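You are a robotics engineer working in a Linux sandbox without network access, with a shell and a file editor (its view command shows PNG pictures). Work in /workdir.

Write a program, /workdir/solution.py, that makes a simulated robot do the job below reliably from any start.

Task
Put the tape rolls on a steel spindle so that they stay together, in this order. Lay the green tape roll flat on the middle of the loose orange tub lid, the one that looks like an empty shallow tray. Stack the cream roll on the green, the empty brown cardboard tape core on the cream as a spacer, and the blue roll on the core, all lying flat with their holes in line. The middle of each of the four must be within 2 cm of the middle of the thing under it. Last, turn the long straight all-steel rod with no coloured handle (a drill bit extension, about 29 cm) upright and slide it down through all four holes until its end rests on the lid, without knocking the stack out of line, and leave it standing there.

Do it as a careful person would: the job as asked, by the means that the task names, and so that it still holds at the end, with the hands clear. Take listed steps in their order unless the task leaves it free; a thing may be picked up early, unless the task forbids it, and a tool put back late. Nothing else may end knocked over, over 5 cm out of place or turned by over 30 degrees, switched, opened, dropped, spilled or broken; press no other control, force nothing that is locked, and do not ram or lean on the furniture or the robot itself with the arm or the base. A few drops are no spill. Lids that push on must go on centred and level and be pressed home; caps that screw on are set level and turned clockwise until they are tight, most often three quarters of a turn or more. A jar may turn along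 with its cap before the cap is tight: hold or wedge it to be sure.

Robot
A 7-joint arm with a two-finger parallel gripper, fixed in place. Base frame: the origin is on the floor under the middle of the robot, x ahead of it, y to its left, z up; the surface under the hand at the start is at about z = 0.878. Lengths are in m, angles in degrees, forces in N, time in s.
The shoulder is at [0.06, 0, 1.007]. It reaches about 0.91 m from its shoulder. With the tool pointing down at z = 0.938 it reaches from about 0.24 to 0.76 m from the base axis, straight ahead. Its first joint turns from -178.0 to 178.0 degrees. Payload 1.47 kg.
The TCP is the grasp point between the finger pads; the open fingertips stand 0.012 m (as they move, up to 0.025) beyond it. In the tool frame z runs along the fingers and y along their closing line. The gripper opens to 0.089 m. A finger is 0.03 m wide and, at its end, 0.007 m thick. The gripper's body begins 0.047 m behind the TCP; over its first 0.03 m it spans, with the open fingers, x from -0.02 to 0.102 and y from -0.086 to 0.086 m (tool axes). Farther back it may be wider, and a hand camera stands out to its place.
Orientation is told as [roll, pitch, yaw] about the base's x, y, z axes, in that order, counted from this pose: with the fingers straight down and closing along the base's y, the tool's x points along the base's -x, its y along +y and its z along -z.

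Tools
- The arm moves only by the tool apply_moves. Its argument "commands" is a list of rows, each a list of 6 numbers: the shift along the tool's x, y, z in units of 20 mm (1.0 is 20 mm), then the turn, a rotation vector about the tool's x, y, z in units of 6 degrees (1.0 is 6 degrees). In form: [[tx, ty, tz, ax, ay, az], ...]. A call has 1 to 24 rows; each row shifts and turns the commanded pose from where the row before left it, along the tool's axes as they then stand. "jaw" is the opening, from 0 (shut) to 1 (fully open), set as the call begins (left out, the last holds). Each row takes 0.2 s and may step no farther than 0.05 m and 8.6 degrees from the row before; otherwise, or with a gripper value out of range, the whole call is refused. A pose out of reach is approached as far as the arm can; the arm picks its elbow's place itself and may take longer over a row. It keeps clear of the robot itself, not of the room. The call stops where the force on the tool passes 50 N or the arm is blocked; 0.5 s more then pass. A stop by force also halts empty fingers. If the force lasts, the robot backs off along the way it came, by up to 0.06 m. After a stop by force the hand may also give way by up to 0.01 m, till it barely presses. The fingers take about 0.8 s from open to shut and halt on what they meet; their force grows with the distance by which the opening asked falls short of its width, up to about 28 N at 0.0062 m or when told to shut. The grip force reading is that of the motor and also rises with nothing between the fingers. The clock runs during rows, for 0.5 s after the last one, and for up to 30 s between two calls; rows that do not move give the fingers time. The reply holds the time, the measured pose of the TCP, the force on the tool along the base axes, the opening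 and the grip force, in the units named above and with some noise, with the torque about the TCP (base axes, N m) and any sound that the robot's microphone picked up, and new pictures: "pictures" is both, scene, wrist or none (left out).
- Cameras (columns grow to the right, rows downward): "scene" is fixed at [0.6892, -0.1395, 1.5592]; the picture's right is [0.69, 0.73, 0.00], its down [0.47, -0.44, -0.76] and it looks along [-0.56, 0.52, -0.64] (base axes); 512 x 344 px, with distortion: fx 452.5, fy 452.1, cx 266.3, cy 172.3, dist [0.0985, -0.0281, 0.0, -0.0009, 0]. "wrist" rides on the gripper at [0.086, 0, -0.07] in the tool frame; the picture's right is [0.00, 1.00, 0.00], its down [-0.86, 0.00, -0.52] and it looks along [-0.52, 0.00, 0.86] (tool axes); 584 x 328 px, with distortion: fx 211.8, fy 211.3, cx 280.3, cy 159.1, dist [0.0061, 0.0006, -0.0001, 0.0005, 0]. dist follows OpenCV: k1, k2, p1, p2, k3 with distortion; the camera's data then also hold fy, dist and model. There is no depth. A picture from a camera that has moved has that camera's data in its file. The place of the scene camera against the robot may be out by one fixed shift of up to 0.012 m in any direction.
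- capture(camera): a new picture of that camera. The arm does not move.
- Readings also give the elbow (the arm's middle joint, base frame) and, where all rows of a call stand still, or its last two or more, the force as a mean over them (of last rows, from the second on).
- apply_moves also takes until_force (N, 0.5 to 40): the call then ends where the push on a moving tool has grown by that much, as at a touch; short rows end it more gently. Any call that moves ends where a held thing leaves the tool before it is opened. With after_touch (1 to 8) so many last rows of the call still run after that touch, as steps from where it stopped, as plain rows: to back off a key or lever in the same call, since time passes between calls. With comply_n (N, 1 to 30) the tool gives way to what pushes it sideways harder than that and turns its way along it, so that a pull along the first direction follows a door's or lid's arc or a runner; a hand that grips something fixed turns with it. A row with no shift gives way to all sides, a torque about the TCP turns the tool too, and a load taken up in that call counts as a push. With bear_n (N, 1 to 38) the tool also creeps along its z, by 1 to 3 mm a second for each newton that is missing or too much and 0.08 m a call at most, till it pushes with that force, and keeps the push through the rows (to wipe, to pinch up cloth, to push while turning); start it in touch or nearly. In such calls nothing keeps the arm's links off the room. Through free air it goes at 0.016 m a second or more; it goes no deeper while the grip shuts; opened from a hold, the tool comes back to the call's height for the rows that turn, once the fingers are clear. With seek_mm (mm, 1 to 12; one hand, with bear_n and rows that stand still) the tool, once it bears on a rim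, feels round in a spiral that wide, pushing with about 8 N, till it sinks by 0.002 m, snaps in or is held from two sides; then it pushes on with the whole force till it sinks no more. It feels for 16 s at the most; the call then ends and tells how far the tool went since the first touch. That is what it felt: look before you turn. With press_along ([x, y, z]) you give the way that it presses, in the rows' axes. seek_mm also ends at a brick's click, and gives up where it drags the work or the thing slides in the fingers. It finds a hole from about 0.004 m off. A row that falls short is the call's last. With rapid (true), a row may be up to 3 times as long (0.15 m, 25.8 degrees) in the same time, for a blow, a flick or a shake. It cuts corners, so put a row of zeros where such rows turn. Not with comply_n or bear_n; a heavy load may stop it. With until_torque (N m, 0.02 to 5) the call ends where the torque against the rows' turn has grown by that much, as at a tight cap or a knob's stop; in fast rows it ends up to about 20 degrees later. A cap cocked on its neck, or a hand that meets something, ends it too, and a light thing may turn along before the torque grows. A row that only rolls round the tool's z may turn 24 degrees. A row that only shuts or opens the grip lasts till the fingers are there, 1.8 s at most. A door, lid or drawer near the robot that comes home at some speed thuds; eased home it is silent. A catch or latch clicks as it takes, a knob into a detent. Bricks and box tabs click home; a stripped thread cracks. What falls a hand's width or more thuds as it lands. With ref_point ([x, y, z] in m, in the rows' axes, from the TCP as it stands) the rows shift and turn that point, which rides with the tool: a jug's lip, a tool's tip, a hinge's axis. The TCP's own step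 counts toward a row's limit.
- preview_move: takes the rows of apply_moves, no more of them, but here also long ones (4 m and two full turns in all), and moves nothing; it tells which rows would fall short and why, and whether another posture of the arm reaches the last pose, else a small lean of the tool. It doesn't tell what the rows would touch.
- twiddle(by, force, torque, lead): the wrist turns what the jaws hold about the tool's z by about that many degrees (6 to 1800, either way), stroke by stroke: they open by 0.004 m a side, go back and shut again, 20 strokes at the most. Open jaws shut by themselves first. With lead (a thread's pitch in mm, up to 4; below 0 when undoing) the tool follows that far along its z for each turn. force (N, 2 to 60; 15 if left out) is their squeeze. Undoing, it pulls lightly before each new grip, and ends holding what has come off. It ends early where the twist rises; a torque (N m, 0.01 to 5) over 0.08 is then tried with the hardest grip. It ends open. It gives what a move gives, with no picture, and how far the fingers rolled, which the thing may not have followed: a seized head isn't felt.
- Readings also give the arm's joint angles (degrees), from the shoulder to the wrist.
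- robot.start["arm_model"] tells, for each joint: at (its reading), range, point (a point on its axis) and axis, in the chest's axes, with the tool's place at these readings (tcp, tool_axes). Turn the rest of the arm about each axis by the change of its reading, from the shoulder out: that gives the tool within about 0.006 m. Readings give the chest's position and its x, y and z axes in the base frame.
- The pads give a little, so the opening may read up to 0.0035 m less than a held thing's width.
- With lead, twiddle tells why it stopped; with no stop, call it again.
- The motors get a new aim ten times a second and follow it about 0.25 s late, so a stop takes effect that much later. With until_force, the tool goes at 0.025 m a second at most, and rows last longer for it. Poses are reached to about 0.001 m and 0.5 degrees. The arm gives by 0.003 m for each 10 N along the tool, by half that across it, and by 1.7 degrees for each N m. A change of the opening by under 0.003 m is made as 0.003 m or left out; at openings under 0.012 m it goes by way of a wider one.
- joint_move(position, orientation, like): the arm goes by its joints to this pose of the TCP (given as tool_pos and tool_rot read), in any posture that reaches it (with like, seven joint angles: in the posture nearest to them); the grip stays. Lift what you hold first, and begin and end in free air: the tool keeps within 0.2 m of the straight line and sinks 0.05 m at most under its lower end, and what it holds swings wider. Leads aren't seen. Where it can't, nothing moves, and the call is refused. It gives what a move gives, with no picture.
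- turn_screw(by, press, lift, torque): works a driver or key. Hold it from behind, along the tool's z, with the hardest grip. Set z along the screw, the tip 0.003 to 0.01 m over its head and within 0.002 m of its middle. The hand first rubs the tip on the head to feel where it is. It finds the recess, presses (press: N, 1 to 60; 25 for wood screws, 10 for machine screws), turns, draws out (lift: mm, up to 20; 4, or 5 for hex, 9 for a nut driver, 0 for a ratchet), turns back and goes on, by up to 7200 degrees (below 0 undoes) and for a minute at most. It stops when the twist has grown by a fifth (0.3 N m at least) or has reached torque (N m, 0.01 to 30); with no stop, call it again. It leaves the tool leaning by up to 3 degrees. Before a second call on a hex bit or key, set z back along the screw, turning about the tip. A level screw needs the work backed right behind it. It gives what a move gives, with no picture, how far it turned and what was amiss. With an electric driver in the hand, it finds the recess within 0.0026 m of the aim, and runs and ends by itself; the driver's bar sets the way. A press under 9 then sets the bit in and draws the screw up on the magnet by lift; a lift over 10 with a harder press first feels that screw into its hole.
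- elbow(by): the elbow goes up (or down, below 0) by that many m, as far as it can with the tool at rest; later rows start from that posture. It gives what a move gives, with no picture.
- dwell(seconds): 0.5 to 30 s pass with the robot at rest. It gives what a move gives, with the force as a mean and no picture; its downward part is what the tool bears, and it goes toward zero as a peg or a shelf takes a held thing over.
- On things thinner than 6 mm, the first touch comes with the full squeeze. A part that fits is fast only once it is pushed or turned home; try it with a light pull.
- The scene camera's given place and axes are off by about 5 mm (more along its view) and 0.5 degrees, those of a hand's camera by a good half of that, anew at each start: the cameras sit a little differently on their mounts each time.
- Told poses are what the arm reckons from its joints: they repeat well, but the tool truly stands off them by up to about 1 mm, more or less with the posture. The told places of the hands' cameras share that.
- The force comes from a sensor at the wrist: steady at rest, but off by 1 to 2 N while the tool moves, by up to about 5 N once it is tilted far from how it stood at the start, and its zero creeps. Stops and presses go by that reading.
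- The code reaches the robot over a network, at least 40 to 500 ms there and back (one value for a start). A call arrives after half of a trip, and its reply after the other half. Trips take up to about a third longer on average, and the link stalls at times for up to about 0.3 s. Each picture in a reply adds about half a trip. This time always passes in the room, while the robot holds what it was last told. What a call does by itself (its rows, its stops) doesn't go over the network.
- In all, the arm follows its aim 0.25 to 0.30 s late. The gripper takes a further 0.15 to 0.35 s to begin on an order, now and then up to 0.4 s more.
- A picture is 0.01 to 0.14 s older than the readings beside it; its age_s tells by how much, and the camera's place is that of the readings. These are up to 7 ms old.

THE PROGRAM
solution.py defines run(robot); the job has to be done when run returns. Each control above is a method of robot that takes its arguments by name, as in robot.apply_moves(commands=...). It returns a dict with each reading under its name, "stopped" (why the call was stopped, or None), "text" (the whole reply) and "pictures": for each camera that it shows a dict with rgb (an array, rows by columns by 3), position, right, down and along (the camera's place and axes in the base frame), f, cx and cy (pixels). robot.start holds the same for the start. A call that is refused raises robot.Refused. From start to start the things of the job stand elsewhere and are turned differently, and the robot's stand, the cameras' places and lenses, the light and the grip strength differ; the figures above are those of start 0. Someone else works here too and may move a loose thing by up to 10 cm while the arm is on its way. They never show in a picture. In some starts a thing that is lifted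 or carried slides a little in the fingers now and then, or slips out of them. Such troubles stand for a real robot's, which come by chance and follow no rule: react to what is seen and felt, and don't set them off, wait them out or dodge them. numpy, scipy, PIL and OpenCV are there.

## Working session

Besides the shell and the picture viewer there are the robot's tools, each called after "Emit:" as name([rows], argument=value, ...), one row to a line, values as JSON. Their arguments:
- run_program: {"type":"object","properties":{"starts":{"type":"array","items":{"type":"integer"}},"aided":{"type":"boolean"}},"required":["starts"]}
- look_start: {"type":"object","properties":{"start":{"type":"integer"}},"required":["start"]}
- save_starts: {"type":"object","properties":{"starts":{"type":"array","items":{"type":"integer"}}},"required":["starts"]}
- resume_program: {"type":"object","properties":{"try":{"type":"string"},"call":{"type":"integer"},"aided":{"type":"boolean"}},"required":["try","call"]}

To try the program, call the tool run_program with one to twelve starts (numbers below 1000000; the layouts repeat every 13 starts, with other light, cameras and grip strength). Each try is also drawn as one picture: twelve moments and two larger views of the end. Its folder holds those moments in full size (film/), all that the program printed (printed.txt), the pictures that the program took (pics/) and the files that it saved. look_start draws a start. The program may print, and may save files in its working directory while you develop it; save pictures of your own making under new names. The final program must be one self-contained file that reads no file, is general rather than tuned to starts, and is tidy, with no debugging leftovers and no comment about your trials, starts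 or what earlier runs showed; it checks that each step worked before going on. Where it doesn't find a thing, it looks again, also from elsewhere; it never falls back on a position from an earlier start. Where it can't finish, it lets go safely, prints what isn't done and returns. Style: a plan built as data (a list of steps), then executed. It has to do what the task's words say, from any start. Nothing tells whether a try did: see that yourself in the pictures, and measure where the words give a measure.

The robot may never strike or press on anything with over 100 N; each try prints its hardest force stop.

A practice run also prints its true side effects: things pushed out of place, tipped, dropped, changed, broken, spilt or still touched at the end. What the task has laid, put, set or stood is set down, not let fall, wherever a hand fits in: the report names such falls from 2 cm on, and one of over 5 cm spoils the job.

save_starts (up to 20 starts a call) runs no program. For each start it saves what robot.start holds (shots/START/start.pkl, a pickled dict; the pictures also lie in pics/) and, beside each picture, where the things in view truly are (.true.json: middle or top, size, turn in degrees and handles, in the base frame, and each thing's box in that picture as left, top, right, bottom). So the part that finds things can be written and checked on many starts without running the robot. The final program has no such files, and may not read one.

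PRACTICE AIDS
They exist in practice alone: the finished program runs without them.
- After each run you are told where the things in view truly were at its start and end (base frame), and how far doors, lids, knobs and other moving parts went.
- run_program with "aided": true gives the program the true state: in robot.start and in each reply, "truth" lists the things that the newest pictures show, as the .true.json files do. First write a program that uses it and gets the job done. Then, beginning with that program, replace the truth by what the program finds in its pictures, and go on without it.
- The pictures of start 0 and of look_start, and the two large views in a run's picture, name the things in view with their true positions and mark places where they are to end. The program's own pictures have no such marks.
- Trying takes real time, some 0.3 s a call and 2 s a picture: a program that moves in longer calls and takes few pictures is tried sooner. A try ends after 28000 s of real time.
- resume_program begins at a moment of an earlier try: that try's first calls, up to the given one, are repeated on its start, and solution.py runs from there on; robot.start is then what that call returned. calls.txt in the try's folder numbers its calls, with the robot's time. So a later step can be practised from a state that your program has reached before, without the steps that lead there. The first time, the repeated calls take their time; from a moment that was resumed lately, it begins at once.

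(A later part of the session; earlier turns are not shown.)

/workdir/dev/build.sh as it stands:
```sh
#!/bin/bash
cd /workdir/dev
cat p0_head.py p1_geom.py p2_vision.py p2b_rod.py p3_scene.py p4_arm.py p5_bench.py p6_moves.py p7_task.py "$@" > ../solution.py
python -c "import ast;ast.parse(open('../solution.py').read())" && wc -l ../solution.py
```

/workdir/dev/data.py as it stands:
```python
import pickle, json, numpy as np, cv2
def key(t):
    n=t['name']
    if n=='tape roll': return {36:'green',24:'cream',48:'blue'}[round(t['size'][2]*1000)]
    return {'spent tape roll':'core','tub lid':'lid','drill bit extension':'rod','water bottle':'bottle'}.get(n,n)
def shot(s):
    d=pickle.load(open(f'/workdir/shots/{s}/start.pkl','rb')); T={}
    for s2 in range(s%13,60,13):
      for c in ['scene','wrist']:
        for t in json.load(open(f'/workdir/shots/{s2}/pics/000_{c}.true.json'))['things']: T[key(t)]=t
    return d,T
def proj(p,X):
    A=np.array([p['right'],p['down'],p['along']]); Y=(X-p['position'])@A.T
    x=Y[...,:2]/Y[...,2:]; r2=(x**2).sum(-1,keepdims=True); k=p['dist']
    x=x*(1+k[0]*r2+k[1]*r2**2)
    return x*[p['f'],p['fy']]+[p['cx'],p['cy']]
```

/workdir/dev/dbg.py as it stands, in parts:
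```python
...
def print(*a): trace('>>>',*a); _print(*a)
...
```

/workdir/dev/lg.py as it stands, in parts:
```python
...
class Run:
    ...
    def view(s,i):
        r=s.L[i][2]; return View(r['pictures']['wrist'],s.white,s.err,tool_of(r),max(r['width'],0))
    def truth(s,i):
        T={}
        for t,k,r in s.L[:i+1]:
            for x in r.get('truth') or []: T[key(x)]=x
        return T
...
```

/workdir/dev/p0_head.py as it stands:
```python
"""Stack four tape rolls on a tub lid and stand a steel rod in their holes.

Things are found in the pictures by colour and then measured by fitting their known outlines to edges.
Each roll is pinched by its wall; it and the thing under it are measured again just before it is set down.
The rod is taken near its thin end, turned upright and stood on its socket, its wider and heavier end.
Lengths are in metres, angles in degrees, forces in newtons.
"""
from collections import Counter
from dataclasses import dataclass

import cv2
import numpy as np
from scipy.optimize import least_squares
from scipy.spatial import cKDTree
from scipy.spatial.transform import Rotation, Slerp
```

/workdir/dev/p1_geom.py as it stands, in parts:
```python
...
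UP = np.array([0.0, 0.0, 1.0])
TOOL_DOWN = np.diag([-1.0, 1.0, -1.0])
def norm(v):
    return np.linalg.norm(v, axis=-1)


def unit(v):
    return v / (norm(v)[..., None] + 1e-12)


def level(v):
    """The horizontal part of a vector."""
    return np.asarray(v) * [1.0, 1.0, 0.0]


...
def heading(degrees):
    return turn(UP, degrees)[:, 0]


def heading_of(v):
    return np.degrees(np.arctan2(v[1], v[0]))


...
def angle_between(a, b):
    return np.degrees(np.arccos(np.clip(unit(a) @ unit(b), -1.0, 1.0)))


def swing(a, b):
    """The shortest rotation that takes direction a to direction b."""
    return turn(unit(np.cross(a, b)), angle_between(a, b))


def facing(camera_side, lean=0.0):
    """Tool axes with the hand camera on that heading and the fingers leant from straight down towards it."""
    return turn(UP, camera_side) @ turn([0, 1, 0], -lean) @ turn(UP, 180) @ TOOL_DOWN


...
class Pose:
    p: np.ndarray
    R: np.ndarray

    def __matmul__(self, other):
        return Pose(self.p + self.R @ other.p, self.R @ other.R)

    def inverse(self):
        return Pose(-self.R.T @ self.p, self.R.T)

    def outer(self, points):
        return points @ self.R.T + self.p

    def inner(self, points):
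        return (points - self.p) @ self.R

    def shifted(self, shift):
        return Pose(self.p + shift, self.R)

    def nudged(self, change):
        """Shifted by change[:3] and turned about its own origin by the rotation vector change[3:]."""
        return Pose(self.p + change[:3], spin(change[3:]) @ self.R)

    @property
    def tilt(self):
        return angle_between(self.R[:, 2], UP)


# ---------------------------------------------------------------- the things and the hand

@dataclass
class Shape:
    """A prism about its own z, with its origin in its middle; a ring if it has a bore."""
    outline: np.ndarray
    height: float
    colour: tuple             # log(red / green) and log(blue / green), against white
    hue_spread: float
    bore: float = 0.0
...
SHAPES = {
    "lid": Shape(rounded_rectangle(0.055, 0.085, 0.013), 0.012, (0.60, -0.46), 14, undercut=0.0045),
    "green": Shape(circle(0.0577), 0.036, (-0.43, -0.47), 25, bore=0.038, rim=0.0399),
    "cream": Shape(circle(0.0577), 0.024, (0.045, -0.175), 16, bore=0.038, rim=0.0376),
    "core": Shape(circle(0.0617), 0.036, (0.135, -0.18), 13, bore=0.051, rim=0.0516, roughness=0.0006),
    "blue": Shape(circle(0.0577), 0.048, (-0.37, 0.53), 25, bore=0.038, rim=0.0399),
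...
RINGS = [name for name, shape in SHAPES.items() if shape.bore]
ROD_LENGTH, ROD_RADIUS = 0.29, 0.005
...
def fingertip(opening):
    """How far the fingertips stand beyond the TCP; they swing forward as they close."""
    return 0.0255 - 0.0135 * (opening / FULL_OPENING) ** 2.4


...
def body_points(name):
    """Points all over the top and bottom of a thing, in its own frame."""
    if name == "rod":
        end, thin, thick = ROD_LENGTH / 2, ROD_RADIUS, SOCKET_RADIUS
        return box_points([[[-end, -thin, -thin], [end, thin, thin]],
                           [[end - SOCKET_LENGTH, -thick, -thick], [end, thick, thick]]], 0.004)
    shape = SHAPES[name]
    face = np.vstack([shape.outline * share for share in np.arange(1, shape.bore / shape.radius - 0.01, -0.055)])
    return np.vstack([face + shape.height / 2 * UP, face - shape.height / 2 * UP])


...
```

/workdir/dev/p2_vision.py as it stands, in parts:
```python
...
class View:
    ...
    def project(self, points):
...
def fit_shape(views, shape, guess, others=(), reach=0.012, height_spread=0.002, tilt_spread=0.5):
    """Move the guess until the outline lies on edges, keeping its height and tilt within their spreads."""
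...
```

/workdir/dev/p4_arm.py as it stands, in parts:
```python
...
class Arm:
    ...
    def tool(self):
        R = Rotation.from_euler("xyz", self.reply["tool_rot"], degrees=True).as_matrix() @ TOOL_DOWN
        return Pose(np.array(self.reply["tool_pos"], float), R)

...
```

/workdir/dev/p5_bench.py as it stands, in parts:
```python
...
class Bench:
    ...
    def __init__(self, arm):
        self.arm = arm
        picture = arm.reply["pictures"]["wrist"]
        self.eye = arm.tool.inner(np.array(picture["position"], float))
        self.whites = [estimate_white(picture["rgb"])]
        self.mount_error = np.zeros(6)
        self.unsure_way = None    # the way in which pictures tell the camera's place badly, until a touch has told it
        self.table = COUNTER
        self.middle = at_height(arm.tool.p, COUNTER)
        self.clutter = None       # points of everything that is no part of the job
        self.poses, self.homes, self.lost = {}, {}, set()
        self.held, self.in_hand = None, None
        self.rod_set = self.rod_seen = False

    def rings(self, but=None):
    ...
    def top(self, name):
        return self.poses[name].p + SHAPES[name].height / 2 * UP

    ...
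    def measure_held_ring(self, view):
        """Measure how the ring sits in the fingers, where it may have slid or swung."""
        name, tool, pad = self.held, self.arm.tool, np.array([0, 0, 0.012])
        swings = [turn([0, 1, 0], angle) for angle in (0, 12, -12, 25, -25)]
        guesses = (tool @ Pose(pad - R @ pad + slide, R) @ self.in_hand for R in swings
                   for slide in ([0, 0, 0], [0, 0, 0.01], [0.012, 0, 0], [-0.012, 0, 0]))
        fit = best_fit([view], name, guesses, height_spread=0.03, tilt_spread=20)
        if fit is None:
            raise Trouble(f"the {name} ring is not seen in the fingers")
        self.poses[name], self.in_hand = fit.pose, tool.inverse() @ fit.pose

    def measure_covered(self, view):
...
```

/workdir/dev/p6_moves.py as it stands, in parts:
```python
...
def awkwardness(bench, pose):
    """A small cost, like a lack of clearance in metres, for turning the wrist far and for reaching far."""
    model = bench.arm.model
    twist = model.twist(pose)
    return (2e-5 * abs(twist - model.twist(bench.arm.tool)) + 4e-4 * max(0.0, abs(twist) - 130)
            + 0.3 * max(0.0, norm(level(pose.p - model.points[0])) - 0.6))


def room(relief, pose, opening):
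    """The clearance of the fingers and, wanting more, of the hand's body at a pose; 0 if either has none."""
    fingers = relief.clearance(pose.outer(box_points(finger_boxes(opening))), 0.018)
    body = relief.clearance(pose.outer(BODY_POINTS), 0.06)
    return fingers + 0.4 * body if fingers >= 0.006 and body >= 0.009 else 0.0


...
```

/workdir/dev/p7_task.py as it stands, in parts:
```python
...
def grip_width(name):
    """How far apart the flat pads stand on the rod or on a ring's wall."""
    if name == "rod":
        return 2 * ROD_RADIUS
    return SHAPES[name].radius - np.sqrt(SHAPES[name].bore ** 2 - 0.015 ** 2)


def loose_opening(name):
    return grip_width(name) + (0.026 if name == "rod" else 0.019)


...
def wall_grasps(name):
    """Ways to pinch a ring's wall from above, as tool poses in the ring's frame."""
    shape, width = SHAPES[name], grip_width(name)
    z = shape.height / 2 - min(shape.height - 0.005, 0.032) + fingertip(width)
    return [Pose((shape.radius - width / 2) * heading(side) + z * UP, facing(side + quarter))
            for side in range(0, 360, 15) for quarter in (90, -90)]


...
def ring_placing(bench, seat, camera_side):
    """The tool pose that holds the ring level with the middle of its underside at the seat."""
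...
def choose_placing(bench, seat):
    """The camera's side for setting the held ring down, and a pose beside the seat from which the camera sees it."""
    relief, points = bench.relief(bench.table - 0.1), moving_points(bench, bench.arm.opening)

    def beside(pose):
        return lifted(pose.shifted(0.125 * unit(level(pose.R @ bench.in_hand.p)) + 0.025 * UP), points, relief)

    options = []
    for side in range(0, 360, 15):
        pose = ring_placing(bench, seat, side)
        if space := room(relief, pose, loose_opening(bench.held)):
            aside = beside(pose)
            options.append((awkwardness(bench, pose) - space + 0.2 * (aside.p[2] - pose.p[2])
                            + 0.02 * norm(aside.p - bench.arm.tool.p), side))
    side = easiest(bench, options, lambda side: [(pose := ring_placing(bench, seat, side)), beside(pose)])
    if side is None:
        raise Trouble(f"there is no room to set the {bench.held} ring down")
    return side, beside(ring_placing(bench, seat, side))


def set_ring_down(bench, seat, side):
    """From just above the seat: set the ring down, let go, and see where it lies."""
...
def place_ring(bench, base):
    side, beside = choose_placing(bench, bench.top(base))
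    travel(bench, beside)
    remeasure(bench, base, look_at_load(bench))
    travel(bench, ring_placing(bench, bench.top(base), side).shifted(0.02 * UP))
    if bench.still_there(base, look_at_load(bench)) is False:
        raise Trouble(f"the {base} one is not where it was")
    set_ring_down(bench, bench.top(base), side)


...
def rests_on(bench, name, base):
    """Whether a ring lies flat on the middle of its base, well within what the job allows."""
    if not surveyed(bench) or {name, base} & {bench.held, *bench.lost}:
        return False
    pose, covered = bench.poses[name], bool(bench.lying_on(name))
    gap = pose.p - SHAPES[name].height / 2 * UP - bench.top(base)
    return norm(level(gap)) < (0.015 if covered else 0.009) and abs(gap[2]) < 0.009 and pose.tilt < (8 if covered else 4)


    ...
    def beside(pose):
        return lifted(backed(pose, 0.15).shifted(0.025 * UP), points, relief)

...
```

Emit:
resume_program(try="006_start0", call=37, aided=true)

```text
start 0: the program ran to its end; ended at 501 s after 316 calls; force stops 0; side effects: tape roll is still touched; picture: runs/007_start0/film.png
truly, at the start (base frame, m): tape roll middle [0.325, 0.17, 0.916], turned 45.0 degrees; tub lid middle [0.233, 0.29, 0.903], turned 135.0 degrees; tape roll middle [0.123, 0.369, 0.909], turned 53.0 degrees; spent tape roll middle [0.419, 0.277, 0.916], turned 45.0 degrees; tape roll middle [0.488, 0.431, 0.922], turned 45.0 degrees; drill bit extension middle [0.309, 0.448, 0.904], turned 22.0 degrees; water bottle cap middle [0.033, 0.459, 1.095], turned 65.0 degrees; water bottle middle [0.034, 0.458, 0.992], turned 65.0 degrees; small mixing paddle middle [0.119, 0.542, 0.909], turned -39.0 degrees; spare cabinet panel middle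 [0.398, 0.504, 0.888], turned 44.0 degrees; half sandpaper sheet middle [-0.025, 0.64, 0.975], its own corners [[-0.024, 0.533, 0.975], [0.078, 0.669, 0.975], [-0.025, 0.747, 0.976], [-0.128, 0.611, 0.975]], 100% lying open; patch compound tub middle [-0.018, 0.647, 0.926], turned 49.0 degrees; spray wand middle [0.347, 0.713, 0.915], turned 13.0 degrees; nail set middle [0.569, 0.336, 0.905], turned -17.0 degrees
truly, at the end (base frame, m): tape roll middle [0.229, 0.28, 0.942], turned 38.0 degrees; tub lid middle [0.229, 0.28, 0.903], turned 135.0 degrees; tape roll middle [0.123, 0.369, 0.909], turned 53.0 degrees; spent tape roll middle [0.419, 0.277, 0.916], turned 45.0 degrees; tape roll middle [0.488, 0.431, 0.922], turned 45.0 degrees; drill bit extension middle [0.309, 0.448, 0.904], turned 22.0 degrees; water bottle middle [0.034, 0.458, 0.992], turned 65.0 degrees; water bottle cap middle [0.033, 0.459, 1.095], turned 65.0 degrees; small mixing paddle middle [0.119, 0.542, 0.909], turned -39.0 degrees; spare cabinet panel middle [0.398, 0.504, 0.888], turned 44.0 degrees; nail set middle [0.569, 0.336, 0.905], turned -17.0 degrees; hose swivel middle [0.612, 0.399, 0.913], turned 25.0 degrees
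truly, parts that move: spray bottle trigger turns from 0 (shut) to 24 (open) degrees: -0 at the start, -0 to -0 on the way, -0 at the end
165 [  0.8 -44.6  17.4] 0:(-0.7) t0 ry-65 z0.9418 | 2:(2.1) t0 ry-65 z0.9416 | -2:(-2.1) t5 ry-66 z0.9417 | 4:(4.2) t4 ry-67 z0.9457 | -4:(-4.9) t5 ry-67 z0.9501 | 1:(0.7) t5 ry-67 z0.9409 | -1:(-0.7) t5 ry-68 z0.9407
157 [ -0.3 -45.4  14.2] 0:(0.7) t0 ry-76 z0.9465 | 2:(1.4) t0 ry-77 z0.9407 | -2:(-1.4) t0 ry-76 z0.9419 | 4:(4.2) t4 ry-76 z0.9420 | -4:(-4.2) t5 ry-74 z0.9476 | 1:(1.4) t0 ry-74 z0.9459 | -1:(-1.4) t0 ry-75 z0.9415
150 [ -0.4 -45.7  14. ] 0:(0.1) t0 ry-82 z0.9415 | 2:(2.2) t0 ry-81 z0.9414 | -2:(-1.4) t0 ry-82 z0.9412 | 4:(4.2) t0 ry-82 z0.9411 | -4:(-3.6) t0 ry-81 z0.9413 | 1:(0.7) t0 ry-82 z0.9411 | -1:(-2.1) t0 ry-81 z0.9413
142 [ -0.4 -45.2  13.9] 0:(-0.7) t0 ry-89 z0.9414 | 2:(2.8) t0 ry-89 z0.9414 | -2:(-1.4) t0 ry-90 z0.9413 | 4:(4.2) t0 ry-89 z0.9412 | -4:(-5.0) t0 ry-90 z0.9414 | 1:(0.7) t0 ry-91 z0.9412 | -1:(-0.7) t0 ry-90 z0.9414
135 [ -0.4 -45.5  14.8] 0:(0.0) t0 ry-96 z0.9417 | 2:(2.1) t0 ry-96 z0.9405 | -2:(-1.4) t0 ry-96 z0.9416 | 4:(4.2) t0 ry-96 z0.9414 | -4:(-3.5) t0 ry-97 z0.9416 | 1:(2.1) t0 ry-97 z0.9417 | -1:(-0.7) t0 ry-97 z0.9420
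```

```bash
cd /workdir/dev; cat > t7.py <<'E'
from lg import *
r=Run('006_start0')
def ofit(v,name,guess,mode):
    sh=SHAPES[name]
    f=fit_shape([v],sh,guess,height_spread=0.03,tilt_spread=20)
    e=f.edges[0]; ax=f.pose.R.T@v.tool.R[:,0]; ay=f.pose.R.T@v.tool.R[:,1]
    def res(x):
        pose=f.pose.nudged(np.r_[x[:5],0])
        sx,sy={0:(0,0),1:(x[5],-x[5]),2:(x[5],x[6]),3:(x[5]/2,-x[5]),4:(0,-x[5])}[mode]
        P=e.points+sx*np.outer(e.points@ax,ax)+sy*np.outer(e.points@ay,ay)
        m=np.sum((v.project(pose.outer(P))-e.pixels)*e.normals,1)/e.noise
        return np.r_[m,x[5:]/0.1]
    s=least_squares(res,np.zeros(7),loss='cauchy',f_scale=1.5,x_scale=[.001]*3+[.01]*4)
    pose=f.pose.nudged(np.r_[s.x[:5],0])
    return '%s t%.1f s%s c%3.0f'%(v.tool.inner(pose.p)*1000,angle_between(pose.R[:,2],-v.tool.R[:,2]),s.x[5:]*100,s.cost)
for i in r.looks:
    tag=r.L[i][0]
    if 'look_at_load' in tag and r.L[i][2]['width']>0.011:
        v=r.view(i); T=r.truth(i)
        name=min(RINGS,key=lambda n: np.linalg.norm(np.array(T[n]['centre'])-v.tool.p))
        if name=='green' and 60<i<100: continue
        g=r.pose(i,name)
        print(i,name,'true',v.tool.inner(g.p)*1000,'w',r.L[i][2]['width'])
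        for m in (0,1,2,3): print('     ',m,ofit(v,name,g,m))
E
python t7.py | head -100
```

```text
32 green true [ -0.4 -44.7  13.9] w 0.0248
      0 [ -1.2 -43.   14.4] t0.6 s[0. 0.] c 36
      1 [ -1.3 -42.5  13.6] t0.5 s[2.4 0. ] c  5
      2 [  1.3 -41.3  11.7] t0.3 s[-1.  -5.2] c  3
      3 [ -0.6 -42.2  13.1] t0.4 s[3.2 0. ] c  4
35 green true [  0.5 -44.8  14.6] w 0.0248
      0 [ -1.4 -42.9  14.6] t0.7 s[0. 0.] c 34
      1 [ -1.3 -42.3  13.8] t0.4 s[2.4 0. ] c  6
      2 [  2.3 -40.6  11. ] t0.2 s[-2.5 -6.5] c  3
      3 [ -0.7 -42.   13.3] t0.4 s[3.2 0. ] c  5
37 green true [ -0.6 -45.1  13.9] w 0.0248
      0 [ -2.  -43.1  14.4] t0.8 s[0. 0.] c 31
      1 [ -1.7 -42.5  13.6] t0.4 s[2.4 0. ] c  8
      2 [  3.3 -40.1   9.7] t0.2 s[-4.2 -8.1] c  4
      3 [ -1.  -42.2  13.1] t0.4 s[3.2 0. ] c  7
51 green true [ -0.1 -45.3  13.9] w 0.0245
      0 [ -1.6 -42.7  14.5] t0.6 s[0. 0.] c 33
      1 [ -1.5 -42.2  13.8] t0.4 s[2.3 0. ] c  7
      2 [  1.9 -40.6  11.1] t0.3 s[-2.3 -6.1] c  4
      3 [ -0.9 -41.9  13.3] t0.4 s[3.1 0. ] c  6
54 green true [ -0.  -45.   14.1] w 0.0245
      0 [ -1.8 -42.9  14.6] t0.8 s[0. 0.] c 34
      1 [ -1.7 -42.3  13.8] t0.3 s[2.4 0. ] c  8
      2 [  2.4 -40.4  10.6] t0.3 s[-3.3 -7. ] c  4
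      3 [ -1.1 -42.   13.3] t0.3 s[3.1 0. ] c  7
56 green true [ -0.1 -44.8  13.7] w 0.0245
      0 [ -2.  -43.   14.3] t0.9 s[0. 0.] c 26
      1 [ -1.7 -42.4  13.5] t0.4 s[2.3 0. ] c  8
      2 [  3.5 -39.9   9.5] t0.3 s[-4.4 -8.2] c  4
      3 [ -1. -42.  13.] t0.4 s[3.1 0. ] c  7
108 green true [ -0.4 -45.2  13.5] w 0.0239
      0 [ -2.1 -43.   14.1] t0.3 s[0. 0.] c 31
      1 [ -1.9 -42.4  13.4] t0.8 s[2.4 0. ] c  8
      2 [  2.5 -40.3  10. ] t0.6 s[-3.7 -7.3] c  4
      3 [ -1.3 -42.1  12.9] t0.8 s[3.1 0. ] c  7
111 green true [  0.2 -44.6  13.8] w 0.0239
      0 [ -2.  -42.7  14. ] t0.4 s[0. 0.] c 34
      1 [ -1.8 -42.1  13.3] t0.8 s[2.4 0. ] c 10
      2 [  3.3 -39.7   9.3] t0.6 s[-4.5 -8.1] c  4
      3 [ -1.2 -41.8  12.8] t0.8 s[3.1 0. ] c  9
113 green true [  0.2 -44.8  13.9] w 0.0239
      0 [ -2.4 -43.   14.3] t0.6 s[0. 0.] c 24
      1 [ -2.  -42.4  13.5] t0.6 s[2.2 0. ] c 10
      2 [  4.3 -39.4   8.6] t0.5 s[-6.1 -9.4] c  4
      3 [ -1.4 -42.1  13. ] t0.6 s[3. 0.] c  9
127 cream true [  0.7 -45.2  20.8] w 0.0245
      0 [ -0.3 -43.1  20.5] t1.3 s[0. 0.] c 33
      1 [ -0.4 -42.7  19.8] t0.7 s[2.2 0. ] c  6
      2 [ -1.  -43.   20.4] t0.8 s[ 3.1 -1.5] c  6
      3 [  0.2 -42.4  19.3] t0.7 s[2.9 0. ] c  6
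130 cream true [  1.6 -45.1  20.6] w 0.0245
      0 [ -0.3 -43.3  20.5] t1.4 s[0. 0.] c 31
      1 [ -0.4 -42.9  19.9] t0.7 s[2.1 0. ] c  7
      2 [ -2.1 -43.7  21.5] t0.8 s[ 4.3 -0.2] c  7
      3 [  0.1 -42.6  19.4] t0.7 s[2.7 0. ] c  7
132 cream true [  1.2 -45.   21. ] w 0.0245
      0 [ -0.3 -43.4  20.6] t1.4 s[0. 0.] c 35
      1 [ -0.3 -42.9  19.8] t1.0 s[2.4 0. ] c  6
      2 [ -0.3 -42.9  19.7] t1.0 s[ 2.3 -2.4] c  6
      3 [  0.3 -42.6  19.2] t1.0 s[3.1 0. ] c  6
146 core true [ 0.8 54.5 14. ] w 0.0139
      0 [ 0.6 55.5 12.7] t0.1 s[0. 0.] c  8
      1 [ 0.7 55.5 12.7] t0.1 s[-0.  0.] c  8
      2 [ 1.  55.3 12.5] t0.1 s[-0.5 -0.3] c  8
      3 [ 0.6 55.5 12.7] t0.1 s[-0.  0.] c  8
149 core true [ 1.1 54.2 14.2] w 0.0139
      0 [ 0.8 55.5 12.6] t0.1 s[0. 0.] c  6
      1 [ 0.8 55.5 12.6] t0.1 s[-0.2  0. ] c  5
      2 [ 0.7 55.6 12.7] t0.1 s[-0.1  0.2] c  5
      3 [ 0.8 55.5 12.6] t0.1 s[-0.2  0. ] c  5
151 core true [ 1.2 54.9 14.4] w 0.0139
      0 [ 0.7 55.3 12.7] t0.1 s[0. 0.] c  7
      1 [ 0.6 55.3 12.7] t0.2 s[0.2 0. ] c  6
      2 [ 0.9 55.1 12.5] t0.1 s[-0.2 -0.5] c  6
      3 [ 0.7 55.2 12.7] t0.2 s[0.2 0. ] c  6
165 blue true [  1.2 -44.6  17.9] w 0.0217
      0 [ -0.1 -43.   17.9] t0.9 s[0. 0.] c 31
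      1 [ -0.3 -42.8  17.4] t0.4 s[2. 0.] c  5
      2 [ -2.4 -43.7  19. ] t0.5 s[4.9 0.3] c  3
      3 [  0.2 -42.5  17. ] t0.3 s[2.6 0. ] c  5
168 blue true [  0.9 -45.   18.4] w 0.0217
      0 [  0.2 -42.5  17.6] t1.0 s[0. 0.] c 34
      1 [  0.  -42.3  17.1] t0.3 s[2.3 0. ] c  7
      2 [ -3.7 -44.1  19.9] t0.6 s[7.5 2. ] c  4
      3 [  0.6 -42.1  16.7] t0.3 s[2.9 0. ] c  8
170 blue true [  0.9 -44.9  17.9] w 0.0217
      0 [  0.2 -42.4  17.7] t1.1 s[0. 0.] c 36
      1 [ -0.  -42.2  17.2] t0.3 s[2.4 0. ] c  5
      2 [ -2.3 -43.3  18.9] t0.5 s[5.6 0.2] c  4
      3 [  0.5 -41.9  16.7] t0.3 s[3. 0.] c  6
```

```bash
cd /workdir/dev; python - <<'E'
import re
def sub(f,a,b):
    s=open(f).read(); assert s.count(a)==1,(f,a,s.count(a)); open(f,'w').write(s.replace(a,b))
sub('p5_bench.py','''        self.poses[name], self.in_hand = fit.pose, tool.inverse() @ fit.pose
''','''        seen = tool.inverse() @ fit.pose
        axis, centre = unit(seen.R[:, 2] * [1, 0, 1]), seen.p.copy()
        centre[1] = np.sign(centre[1]) * SHAPES[name].pinch
        if angle_between(axis, -UP) < 2.5 and abs(centre[0]) < 0.003:
            axis, centre[0] = -UP, 0.0
        self.in_hand = Pose(centre, swing(-UP, axis) @ TOOL_DOWN)
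        self.poses[name] = tool @ self.in_hand
''')
sub('p5_bench.py','''"""Measure how the ring sits in the fingers, where it may have slid or swung."""''',
'''"""Measure how the ring has slid or swung between the pads, which settle the rest of its pose."""''')
sub('p1_geom.py','''    @property
    def radius(self):
        return norm(self.outline).mean()
''','''    @property
    def radius(self):
        return norm(self.outline).mean()

    @property
    def wall(self):
        """How far apart the flat pads stand on the curved wall."""
        return self.radius - np.sqrt(self.bore ** 2 - 0.015 ** 2)

    @property
    def pinch(self):
        """How far the middle of the pinched wall is from the ring's."""
        return self.radius - self.wall / 2 - 0.001
''')
sub('p7_task.py','''    if name == "rod":
        return 2 * ROD_RADIUS
    return SHAPES[name].radius - np.sqrt(SHAPES[name].bore ** 2 - 0.015 ** 2)
''','''    return 2 * ROD_RADIUS if name == "rod" else SHAPES[name].wall
''')
sub('p7_task.py','''    shape, width = SHAPES[name], grip_width(name)
    z = shape.height / 2 - min(shape.height - 0.005, 0.032) + fingertip(width)
    return [Pose((shape.radius - width / 2) * heading(side) + z * UP, facing(side + quarter))''','''    shape = SHAPES[name]
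    z = shape.height / 2 - min(shape.height - 0.005, 0.032) + fingertip(shape.wall)
    return [Pose(shape.pinch * heading(side) + z * UP, facing(side + quarter))''')
sub('p7_task.py','''    return norm(level(gap)) < (0.015 if covered else 0.009) and abs(gap[2]) < 0.009 and pose.tilt < (8 if covered else 4)
''','''    tilt = angle_between(pose.R[:, 2], bench.poses[base].R[:, 2])
    return (norm(level(gap)) < (0.015 if covered else 0.009) and abs(gap[2]) < 0.009
            and tilt < (8 if covered or bench.laid[name] >= 3 else 3.5))
''')
sub('p7_task.py','''    set_ring_down(bench, bench.top(base), side)
''','''    bench.laid[bench.held] += 1
    set_ring_down(bench, bench.top(base), side)
''')
sub('p5_bench.py','''        self.held, self.in_hand = None, None
''','''        self.held, self.in_hand = None, None
        self.laid = Counter()
''')
sub('p7_task.py','''    options = []
    for side in range(0, 360, 15):
        pose = ring_placing(bench, seat, side)
        if space := room(relief, pose, loose_opening(bench.held)):
            aside = beside(pose)
            options.append((awkwardness(bench, pose) - space + 0.2 * (aside.p[2] - pose.p[2])
                            + 0.02 * norm(aside.p - bench.arm.tool.p), side))
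''','''    # A ring that did not settle on this seat is given a small turn, as it may not be quite round.
    again, options = norm(bench.poses[bench.held].p - seat) < 0.05, []
    for change in np.arange(-180, 180, 11.25):
        pose = ring_placing(bench, seat, side := heading_of(bench.arm.tool.R[:, 0]) + change)
        if space := room(relief, pose, loose_opening(bench.held)):
            aside = beside(pose)
            options.append((awkwardness(bench, pose) - space + 0.2 * (aside.p[2] - pose.p[2])
                            + 0.02 * norm(aside.p - bench.arm.tool.p) - 0.02 * (again and abs(change) == 22.5), side))
''')
E
python - <<'E'
exec(''.join(open('/workdir/dev/'+f).read() for f in ['p0_head.py','p1_geom.py']))
print([(n,round(s.wall,4),round(s.pinch,4)) for n,s in SHAPES.items() if s.bore]); print(heading_of(facing(30)[:,0]))
E
./build.sh dbg.py
```

```text
[('green', np.float64(0.0228), np.float64(0.0453)), ('cream', np.float64(0.0228), np.float64(0.0453)), ('core', np.float64(0.013), np.float64(0.0542)), ('blue', np.float64(0.0228), np.float64(0.0453))]
29.999999999999986
1634 ../solution.py
```

Emit:
run_program(starts=[1,2,3,4], aided=true)

```text
start 1: the program ran to its end; ended at 257 s after 129 calls; force stops 0; side effects: none; picture: runs/008_start1/film.png
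truly, at the start (base frame, m): tape roll middle [0.361, 0.205, 0.916], turned 45.0 degrees; tub lid middle [0.269, 0.325, 0.903], turned 135.0 degrees; tape roll middle [0.188, 0.44, 0.909], turned -140.0 degrees; spent tape roll middle [0.455, 0.313, 0.916], turned 45.0 degrees; tape roll middle [0.523, 0.467, 0.922], turned 45.0 degrees; drill bit extension middle [0.344, 0.484, 0.904], turned 22.0 degrees; water bottle cap middle [0.069, 0.494, 1.095], turned 65.0 degrees; nail set middle [0.605, 0.371, 0.905], turned -17.0 degrees; sandpaper pack middle [0.607, 0.03, 0.882], turned 43.0 degrees; spray bottle trigger middle [0.723, 0.167, 0.982], turned to -0.0 degrees (shut 0.0, open 24.0); water bottle middle [0.069, 0.494, 0.992], turned 65.0 degrees
truly, at the end (base frame, m): tape roll middle [0.269, 0.325, 0.927], turned 43.0 degrees; tub lid middle [0.269, 0.326, 0.903], turned 135.0 degrees; tape roll middle [0.273, 0.324, 0.957], turned 163.0 degrees; spent tape roll middle [0.276, 0.325, 0.987], turned 54.0 degrees; tape roll middle [0.277, 0.324, 1.029], turned 54.0 degrees; drill bit extension middle [0.281, 0.321, 1.046], turned -139.0 degrees; nail set middle [0.605, 0.371, 0.905], turned -17.0 degrees; spray bottle trigger middle [0.723, 0.167, 0.982], turned to -0.0 degrees (shut 0.0, open 24.0); sandpaper pack middle [0.607, 0.03, 0.882], turned 43.0 degrees; hose swivel middle [0.647, 0.435, 0.913], turned 25.0 degrees; spare cabinet panel middle [0.434, 0.539, 0.888], turned 44.0 degrees; nut driver middle [0.622, 0.53, 0.908], turned 31.0 degrees; spray bottle middle [0.755, 0.175, 0.887], turned -165.0 degrees; water bottle cap middle [0.069, 0.494, 1.095], turned 65.0 degrees
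truly, parts that move: spray bottle trigger turns from 0 (shut) to 24 (open) degrees: -0 at the start, -0 to -0 on the way, -0 at the end
Done.

start 2: the program ran to its end; ended at 249 s after 129 calls; force stops 0; side effects: none; picture: runs/008_start2/film.png
truly, at the start (base frame, m): tape roll middle [0.431, 0.205, 0.916], turned 45.0 degrees; tub lid middle [0.304, 0.28, 0.903], turned 136.0 degrees; tape roll middle [0.219, 0.417, 0.909], turned 45.0 degrees; spent tape roll middle [0.525, 0.313, 0.916], turned 45.0 degrees; tape roll middle [0.594, 0.467, 0.922], turned 45.0 degrees; drill bit extension middle [0.415, 0.484, 0.904], turned 22.0 degrees; water bottle cap middle [0.14, 0.494, 1.095], turned 65.0 degrees; water bottle middle [0.14, 0.494, 0.992], turned 65.0 degrees; small mixing paddle middle [0.225, 0.578, 0.909], turned -39.0 degrees; half sandpaper sheet middle [0.081, 0.675, 0.975], its own corners [[0.082, 0.568, 0.975], [0.185, 0.704, 0.975], [0.081, 0.782, 0.976], [-0.022, 0.647, 0.975]], 100% lying open; patch compound tub middle [0.089, 0.682, 0.926], turned 49.0 degrees; spare cabinet panel middle [0.504, 0.539, 0.888], turned 44.0 degrees
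truly, at the end (base frame, m): tape roll middle [0.304, 0.279, 0.927], turned 59.0 degrees; tub lid middle [0.305, 0.281, 0.903], turned 136.0 degrees; tape roll middle [0.306, 0.28, 0.957], turned 21.0 degrees; spent tape roll middle [0.307, 0.281, 0.987], turned 53.0 degrees; tape roll middle [0.306, 0.281, 1.029], turned 56.0 degrees; drill bit extension middle [0.305, 0.28, 1.046], turned -131.0 degrees; nail set middle [0.675, 0.371, 0.905], turned -17.0 degrees; hose swivel middle [0.718, 0.435, 0.913], turned 25.0 degrees; spare cabinet panel middle [0.504, 0.539, 0.888], turned 44.0 degrees
truly, parts that move: spray bottle trigger turns from 0 (shut) to 24 (open) degrees: -0 at the start, -0 to -0 on the way, -0 at the end; grey caulking gun trigger turns from 0 (shut) to 26 (open) degrees: -0 at the start, -0 to -0 on the way, -0 at the end
Done.

start 3: the program ran to its end; ended at 237 s after 136 calls; force stops 0; side effects: none; picture: runs/008_start3/film.png
truly, at the start (base frame, m): tape roll middle [0.396, 0.24, 0.916], turned 45.0 degrees; tub lid middle [0.304, 0.361, 0.903], turned 135.0 degrees; tape roll middle [0.17, 0.413, 0.909], turned 138.0 degrees; spent tape roll middle [0.49, 0.348, 0.916], turned 45.0 degrees; tape roll middle [0.559, 0.502, 0.922], turned 45.0 degrees; drill bit extension middle [0.38, 0.519, 0.904], turned 22.0 degrees; nail set middle [0.64, 0.406, 0.905], turned -17.0 degrees; water bottle cap middle [0.104, 0.529, 1.095], turned 65.0 degrees; spare cabinet panel middle [0.469, 0.575, 0.888], turned 44.0 degrees; water bottle middle [0.104, 0.529, 0.992], turned 65.0 degrees; spray bottle trigger middle [0.758, 0.202, 0.982], turned to -0.0 degrees (shut 0.0, open 24.0); hose swivel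 middle [0.682, 0.47, 0.913], turned 25.0 degrees; sandpaper pack middle [0.642, 0.065, 0.882], turned 43.0 degrees
truly, at the end (base frame, m): tape roll middle [0.304, 0.361, 0.927], turned 75.0 degrees; tub lid middle [0.304, 0.361, 0.903], turned 135.0 degrees; tape roll middle [0.306, 0.362, 0.957], turned -151.0 degrees; spent tape roll middle [0.308, 0.364, 0.987], turned 55.0 degrees; tape roll middle [0.308, 0.364, 1.029], turned 58.0 degrees; drill bit extension middle [0.382, 0.581, 0.904], turned 37.0 degrees; spare cabinet panel middle [0.469, 0.575, 0.888], turned 44.0 degrees; small mixing paddle middle [0.189, 0.613, 0.909], turned -39.0 degrees; nut driver middle [0.658, 0.566, 0.908], turned 31.0 degrees; spray wand middle [0.418, 0.784, 0.915], turned 13.0 degrees; pry bar middle [0.613, 0.709, 0.915], turned -27.0 degrees; water bottle middle [0.104, 0.529, 0.992], turned 65.0 degrees; spray gun extension middle [0.719, 0.578, 0.919], turned 33.0 degrees; water bottle cap middle [0.104, 0.529, 1.095], turned 65.0 degrees; caulking gun middle [0.604, 0.783, 0.942], turned -116.0 degrees; grey caulking gun trigger middle [0.657, 0.836, 0.926], turned to -0.0 degrees (shut 0.0, open 26.0)
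truly, parts that move: spray bottle trigger turns from 0 (shut) to 24 (open) degrees: -0 at the start, -0 to -0 on the way, -0 at the end; grey caulking gun trigger turns from 0 (shut) to 26 (open) degrees: -0 at the start, -0 to -0 on the way, -0 at the end
stand the rod in the holes: the way is out of reach
stand the rod in the holes: the way is out of reach
stand the rod in the holes: the way is out of reach
stand the rod in the holes: the way is out of reach
Not done: stand the rod in the holes

start 4: the program ran to its end; ended at 265 s after 130 calls; force stops 0; side effects: none; picture: runs/008_start4/film.png
truly, at the start (base frame, m): tape roll middle [0.431, 0.205, 0.916], turned 45.0 degrees; tub lid middle [0.339, 0.325, 0.903], turned 135.0 degrees; tape roll middle [0.219, 0.417, 0.909], turned 45.0 degrees; spent tape roll middle [0.542, 0.29, 0.916], turned -37.0 degrees; tape roll middle [0.594, 0.467, 0.922], turned 45.0 degrees; drill bit extension middle [0.415, 0.484, 0.904], turned 22.0 degrees; water bottle cap middle [0.14, 0.494, 1.095], turned 65.0 degrees; water bottle middle [0.14, 0.494, 0.992], turned 65.0 degrees; small mixing paddle middle [0.225, 0.578, 0.909], turned -39.0 degrees; half sandpaper sheet middle [0.081, 0.675, 0.975], its own corners [[0.082, 0.568, 0.975], [0.185, 0.704, 0.975], [0.081, 0.782, 0.976], [-0.022, 0.647, 0.975]], 100% lying open; spare cabinet panel middle [0.504, 0.539, 0.888], turned 44.0 degrees; patch compound tub middle [0.089, 0.682, 0.926], turned 49.0 degrees
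truly, at the end (base frame, m): tape roll middle [0.34, 0.325, 0.927], turned 57.0 degrees; tub lid middle [0.34, 0.326, 0.903], turned 135.0 degrees; tape roll middle [0.341, 0.327, 0.957], turned 21.0 degrees; spent tape roll middle [0.342, 0.328, 0.987], turned -26.0 degrees; tape roll middle [0.341, 0.329, 1.029], turned 58.0 degrees; drill bit extension middle [0.342, 0.328, 1.046], turned -131.0 degrees; nail set middle [0.675, 0.371, 0.905], turned -17.0 degrees; sandpaper pack middle [0.677, 0.03, 0.882], turned 43.0 degrees; hose swivel middle [0.718, 0.435, 0.913], turned 25.0 degrees; spare cabinet panel middle [0.504, 0.539, 0.888], turned 44.0 degrees; nut driver middle [0.693, 0.53, 0.908], turned 31.0 degrees; water bottle cap middle [0.14, 0.494, 1.095], turned 65.0 degrees
truly, parts that move: spray bottle trigger turns from 0 (shut) to 24 (open) degrees: -0 at the start, -0 to -0 on the way, -0 at the end
Done.
```

```bash
cd /workdir/runs/008_start3; grep -n 'true rod' trace.txt; awk '/stand_rod/{f=1} f' trace.txt | cut -c1-200 | head -70; for s in 1 2 3 4; do grep -h -e table -e calibrate ../008_start$s/trace.txt | grep -v '^#'; done
```

```text
190:     * true rod [0.383, 0.52, 0.904] 23.0 1
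192:     * true rod [0.383, 0.521, 0.918] 23.0 1
196:     * true rod [0.383, 0.52, 0.936] 22.0 1
198:     * true rod [0.382, 0.581, 0.93] 37.0 1
200:     * true rod [0.382, 0.58, 0.918] 38.0 1
202:     * true rod [0.382, 0.58, 0.904] 37.0 1
217:     * true rod [0.383, 0.581, 0.919] 37.0 0
229:     * true rod [0.383, 0.581, 0.926] 37.0 0
231:     * true rod [0.382, 0.581, 0.931] 37.0 0
233:     * true rod [0.381, 0.581, 0.92] 38.0 1
235:     * true rod [0.382, 0.581, 0.904] 37.0 1
#100 stand_rod/find_rod/go_and_look/travel 168.6 [0.3257, 0.4026, 1.2481] [-0.2, 15.0, -39.7] F [0.1, 0.2, -0.2] w 0.0887 0.0 q [60, 14, -16, 53, 21, 114, -88]  
#101 stand_rod/find_rod/go_and_look/look 169.4 [0.3249, 0.4024, 1.2481] [-0.2, 15.0, -39.6] F [0.4, -0.2, -0.2] w 0.0887 0.0 q [60, 14, -16, 53, 21, 114, -88]  
     still blue True 1.0 144 [-0.8  2.  -0. ]
#102 stand_rod/find_rod/go_and_look/travel 175.0 [0.3634, 0.5136, 1.0766] [-0.2, 20.0, -156.2] F [0.3, -0.1, 0.2] w 0.0887 0.0 q [73, 11, -10, 92, -12, 63, 43]  
#103 stand_rod/find_rod/go_and_look/look 175.8 [0.3633, 0.5134, 1.0768] [-0.2, 20.0, -156.1] F [0.2, -0.1, 0.1] w 0.0887 0.1 q [73, 11, -10, 92, -12, 63, 43]  
     rod 0.99 rod [0.3796 0.5238 0.9051] tilt 0.0 err [-0.4  4.8  1.1] true tilt 1 112.4
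     options 0 []
     options 10 [-0.0286 -0.0277 -0.0267 -0.0211]
#104 stand_rod/pick_rod/travel 179.3 [0.3706, 0.5467, 1.0249] [0.0, -0.1, -67.4] F [0.2, -0.1, -0.3] w 0.036 0.1 q [61, 34, -1, 61, 1, 85, -52]  
#105 stand_rod/pick_rod/look 180.1 [0.3705, 0.5466, 1.025] [0.0, -0.1, -67.5] F [0.1, 0.1, -0.2] w 0.036 0.0 q [61, 33, -1, 61, 1, 85, -52]  
     rod 0.84 rod [0.3826 0.5218 0.9051] tilt 0.0 err [2.6 2.8 1.1] true tilt 1 112.8
#106 stand_rod/pick_rod 181.2 [0.3719, 0.5473, 1.0156] [0.0, -0.1, -67.5] F [0.3, 0.1, -0.1] w 0.036 0.0 q [61, 34, -1, 63, 1, 84, -52]  
#107 stand_rod/pick_rod 185.2 [0.3714, 0.5475, 0.9371] [-0.1, -0.1, -67.0] F [0.2, 0.0, -0.1] w 0.036 0.1 q [61, 34, 0, 76, 0, 71, -53]  
#108 stand_rod/pick_rod/feel_for_table 188.6 [0.3718, 0.5478, 0.9216] [-0.1, -0.1, -67.0] F [-0.1, -0.5, 0.8] w 0.036 0.0 q [62, 34, -3, 77, 2, 69, -53] stopped in row 14: the force on the tool change
#109 stand_rod/pick_rod 189.5 [0.3714, 0.5474, 0.9245] [0.3, 0.3, -67.0] F [0.3, 0.1, -0.3] w 0.036 0.1 q [62, 33, -3, 78, 2, 68, -54]  
#110 stand_rod/pick_rod/take 190.5 [0.3714, 0.5473, 0.924] [-0.1, -0.1, -67.5] F [0.3, -0.2, -0.2] w 0.036 0.1 q [62, 34, -3, 77, 2, 69, -53]  
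#111 stand_rod/pick_rod/take/grip 192.1 [0.3713, 0.5474, 0.9241] [-0.1, -0.1, -67.5] F [0.0, -0.2, -0.2] w 0.0092 27.8 q [62, 34, -3, 77, 2, 69, -53]  
     * true rod [0.383, 0.52, 0.904] 23.0 1
#112 stand_rod/pick_rod/take 193.3 [0.3719, 0.5483, 0.9387] [-0.1, -0.1, -67.5] F [0.1, 0.1, -1.6] w 0.0092 27.9 q [62, 34, -3, 75, 1, 72, -53]  
     * true rod [0.383, 0.521, 0.918] 23.0 1
#113 stand_rod/pick_rod/look_at_load/look 194.1 [0.3719, 0.5482, 0.9388] [-0.1, -0.1, -67.5] F [0.0, 0.0, -1.4] w 0.0092 28.1 q [62, 34, -3, 75, 1, 72, -53]  
     options 38 [-0.0525 -0.0525 -0.0507 -0.0507]
#114 stand_rod/put_rod_aside/travel 195.4 [0.3715, 0.5474, 0.9562] [-0.1, -0.1, -67.5] F [0.4, -0.1, -1.5] w 0.0092 27.8 q [62, 33, -2, 73, 1, 74, -53]  
     * true rod [0.383, 0.52, 0.936] 22.0 1
#115 stand_rod/put_rod_aside/travel 196.8 [0.3642, 0.6043, 0.9504] [0.1, 0.0, -52.7] F [0.6, -0.1, -1.1] w 0.0092 28.1 q [63, 47, 1, 51, -1, 82, -64]  
     * true rod [0.382, 0.581, 0.93] 37.0 1
#116 stand_rod/put_rod_aside/lower 198.2 [0.3646, 0.6034, 0.9387] [0.0, 0.0, -52.3] F [0.3, 0.1, -1.2] w 0.0092 27.9 q [63, 47, 1, 54, -1, 80, -64]  
     * true rod [0.382, 0.58, 0.918] 38.0 1
#117 stand_rod/put_rod_aside/lower 201.4 [0.365, 0.6036, 0.9238] [0.0, -0.1, -52.8] F [0.3, 0.0, 0.4] w 0.0092 27.6 q [63, 47, 1, 56, -1, 78, -64] stopped in row 13: the force on the tool changed by a
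     * true rod [0.382, 0.58, 0.904] 37.0 1
#118 stand_rod/put_rod_aside/release/grip 203.0 [0.365, 0.6036, 0.9238] [0.0, -0.1, -52.8] F [0.3, 0.1, 0.1] w 0.0356 0.1 q [63, 47, 1, 56, -1, 78, -64]  
#119 stand_rod/put_rod_aside/release 205.1 [0.3651, 0.6036, 1.0029] [0.0, -0.2, -52.8] F [0.1, 0.2, -0.4] w 0.0356 0.1 q [63, 55, 2, 29, -2, 97, -64]  
     options 5 [-0.0249 -0.0249 -0.0239 -0.0238]
#120 stand_rod/pick_rod/travel 210.5 [0.419, 0.5326, 1.0243] [0.0, -0.5, 131.0] F [0.1, 0.1, -0.1] w 0.0356 0.0 q [69, 40, -26, 54, 17, 89, 98]  
#121 stand_rod/pick_rod/travel 211.3 [0.4199, 0.5318, 1.025] [0.1, -0.5, 127.3] F [0.2, -0.1, -0.1] w 0.0356 0.1 q [70, 40, -26, 54, 17, 89, 101]  
#122 stand_rod/pick_rod/look 212.1 [0.4199, 0.5318, 1.025] [0.1, -0.5, 127.4] F [0.3, -0.1, -0.1] w 0.0356 0.0 q [69, 40, -26, 54, 17, 89, 101]  
     rod 0.97 rod [0.3761 0.5906 0.9037] tilt 0.0 err [-5.9 10.6 -0.3] true tilt 1 127.2
#123 stand_rod/pick_rod 213.2 [0.4194, 0.5324, 1.0153] [0.2, 0.2, 127.4] F [0.3, 0.0, 0.1] w 0.0356 0.1 q [70, 40, -26, 56, 16, 88, 101]  
#124 stand_rod/pick_rod 217.2 [0.4207, 0.5333, 0.9366] [-0.1, -0.1, 127.0] F [0.2, 0.1, 0.1] w 0.0356 0.0 q [72, 39, -26, 70, 16, 74, 100]  
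#125 stand_rod/pick_rod/feel_for_table 220.3 [0.4211, 0.5327, 0.9218] [-0.1, 0.0, 126.9] F [0.1, 0.1, 0.4] w 0.0356 0.1 q [72, 40, -25, 72, 17, 72, 100] stopped in row 13: the force on the tool change
#126 stand_rod/pick_rod 221.3 [0.4198, 0.5326, 0.9244] [0.3, 0.2, 127.4] F [0.4, 0.2, 0.1] w 0.0356 0.1 q [72, 40, -25, 71, 16, 73, 100]  
#127 stand_rod/pick_rod/take 222.3 [0.4208, 0.5322, 0.9243] [-0.1, -0.1, 127.4] F [0.4, 0.1, -0.2] w 0.0356 0.2 q [72, 39, -25, 72, 16, 72, 100]  
#128 stand_rod/pick_rod/take/grip 223.8 [0.4206, 0.5323, 0.9244] [-0.1, -0.1, 127.2] F [0.1, 0.1, -0.2] w 0.0092 27.7 q [72, 39, -25, 72, 16, 72, 100]  
#129 stand_rod/pick_rod/take 225.0 [0.4205, 0.5321, 0.94] [-0.1, 0.1, 127.2] F [0.3, 0.1, -1.6] w 0.0092 27.7 q [72, 39, -25, 70, 16, 74, 100]  
     * true rod [0.383, 0.581, 0.919] 37.0 0
#130 stand_rod/pick_rod/look_at_load/look 225.8 [0.4205, 0.5322, 0.9395] [-0.1, 0.1, 127.2] F [0.2, 0.2, -1.5] w 0.0092 27.8 q [72, 39, -25, 70, 16, 74, 100]  
     options 10 [-0.0525 -0.048  -0.048  -0.0435]
>>> stand the rod in the holes: the way is out of reach
     options 10 [-0.0525 -0.048  -0.048  -0.0435]
>>> stand the rod in the holes: the way is out of reach
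     options 10 [-0.0525 -0.048  -0.048  -0.0435]
>>> stand the rod in the holes: the way is out of reach
     options 10 [-0.0525 -0.048  -0.048  -0.0435]
>>> stand the rod in the holes: the way is out of reach
     options 39 [-0.0525 -0.0525 -0.051  -0.0507]
#131 give_up/put_aside/put_rod_aside/travel 227.5 [0.4204, 0.5321, 0.9472] [-0.1, 0.1, 127.2] F [0.3, 0.3, -1.4] w 0.0092 28.0 q [72, 39, -25, 69, 16, 76, 101]  
     * true rod [0.383, 0.581, 0.926] 37.0 0
#132 give_up/put_aside/put_rod_aside/travel 228.5 [0.4193, 0.5325, 0.9517] [-0.1, 0.1, 127.2] F [0.3, 0.2, -1.2] w 0.0092 27.3 q [72, 38, -25, 69, 16, 76, 101]  
     * true rod [0.382, 0.581, 0.931] 37.0 0
#133 give_up/put_aside/put_rod_aside/lower 229.9 [0.4192, 0.5323, 0.9407] [0.2, -0.1, 127.7] F [0.3, 0.5, -1.2] w 0.0092 27.3 q [72, 39, -25, 70, 16, 75, 100]  
     * true rod [0.381, 0.581, 0.92] 38.0 1
#134 give_up/put_aside/put_rod_aside/lower 233.3 [0.4194, 0.5322, 0.9245] [-0.1, -0.2, 127.2] F [0.2, 0.1, 0.5] w 0.0092 27.8 q [72, 39, -25, 72, 16, 72, 100] stopped in row 14: the force on the tool 
     * true rod [0.382, 0.581, 0.904] 37.0 1
#135 put_aside/put_rod_aside/release/grip 234.7 [0.4194, 0.5322, 0.9245] [-0.2, -0.2, 127.2] F [0.1, 0.0, 0.2] w 0.0356 0.2 q [72, 39, -25, 72, 16, 72, 100]  
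#136 give_up/put_aside/put_rod_aside/release 236.6 [0.4195, 0.532, 1.0039] [-0.2, -0.2, 127.1] F [0.5, 0.1, -0.2] w 0.0356 0.1 q [70, 38, -24, 60, 15, 84, 102]  
>>> Not done: stand the rod in the holes
     calibrate [ 0.0023 -0.0005 -0.0001 -0.0032  0.0037 -0.0004] 0.8984242488513009
     table 0.8988518923982061 [ 0.0023 -0.0003 -0.0005 -0.0032  0.0037 -0.0004]
     calibrate [ 0.0006 -0.0007 -0.0009 -0.0003 -0.0037  0.0012] 0.8971938151426686
     table 0.8984758138958426 [ 0.0006 -0.0004 -0.0021 -0.0003 -0.0037  0.0012]
     calibrate [-0.0033 -0.0019 -0.0006 -0.0072  0.0002  0.0012] 0.8953622810456571
     table 0.8986136624979472 [-0.0033 -0.001  -0.0037 -0.0072  0.0002  0.0012]
     calibrate [-0.0012 -0.0026 -0.0007  0.001   0.0008  0.0011] 0.8934364345412849
     table 0.8986263633776639 [-0.0012 -0.0012 -0.0057  0.001   0.0008  0.0011]
```

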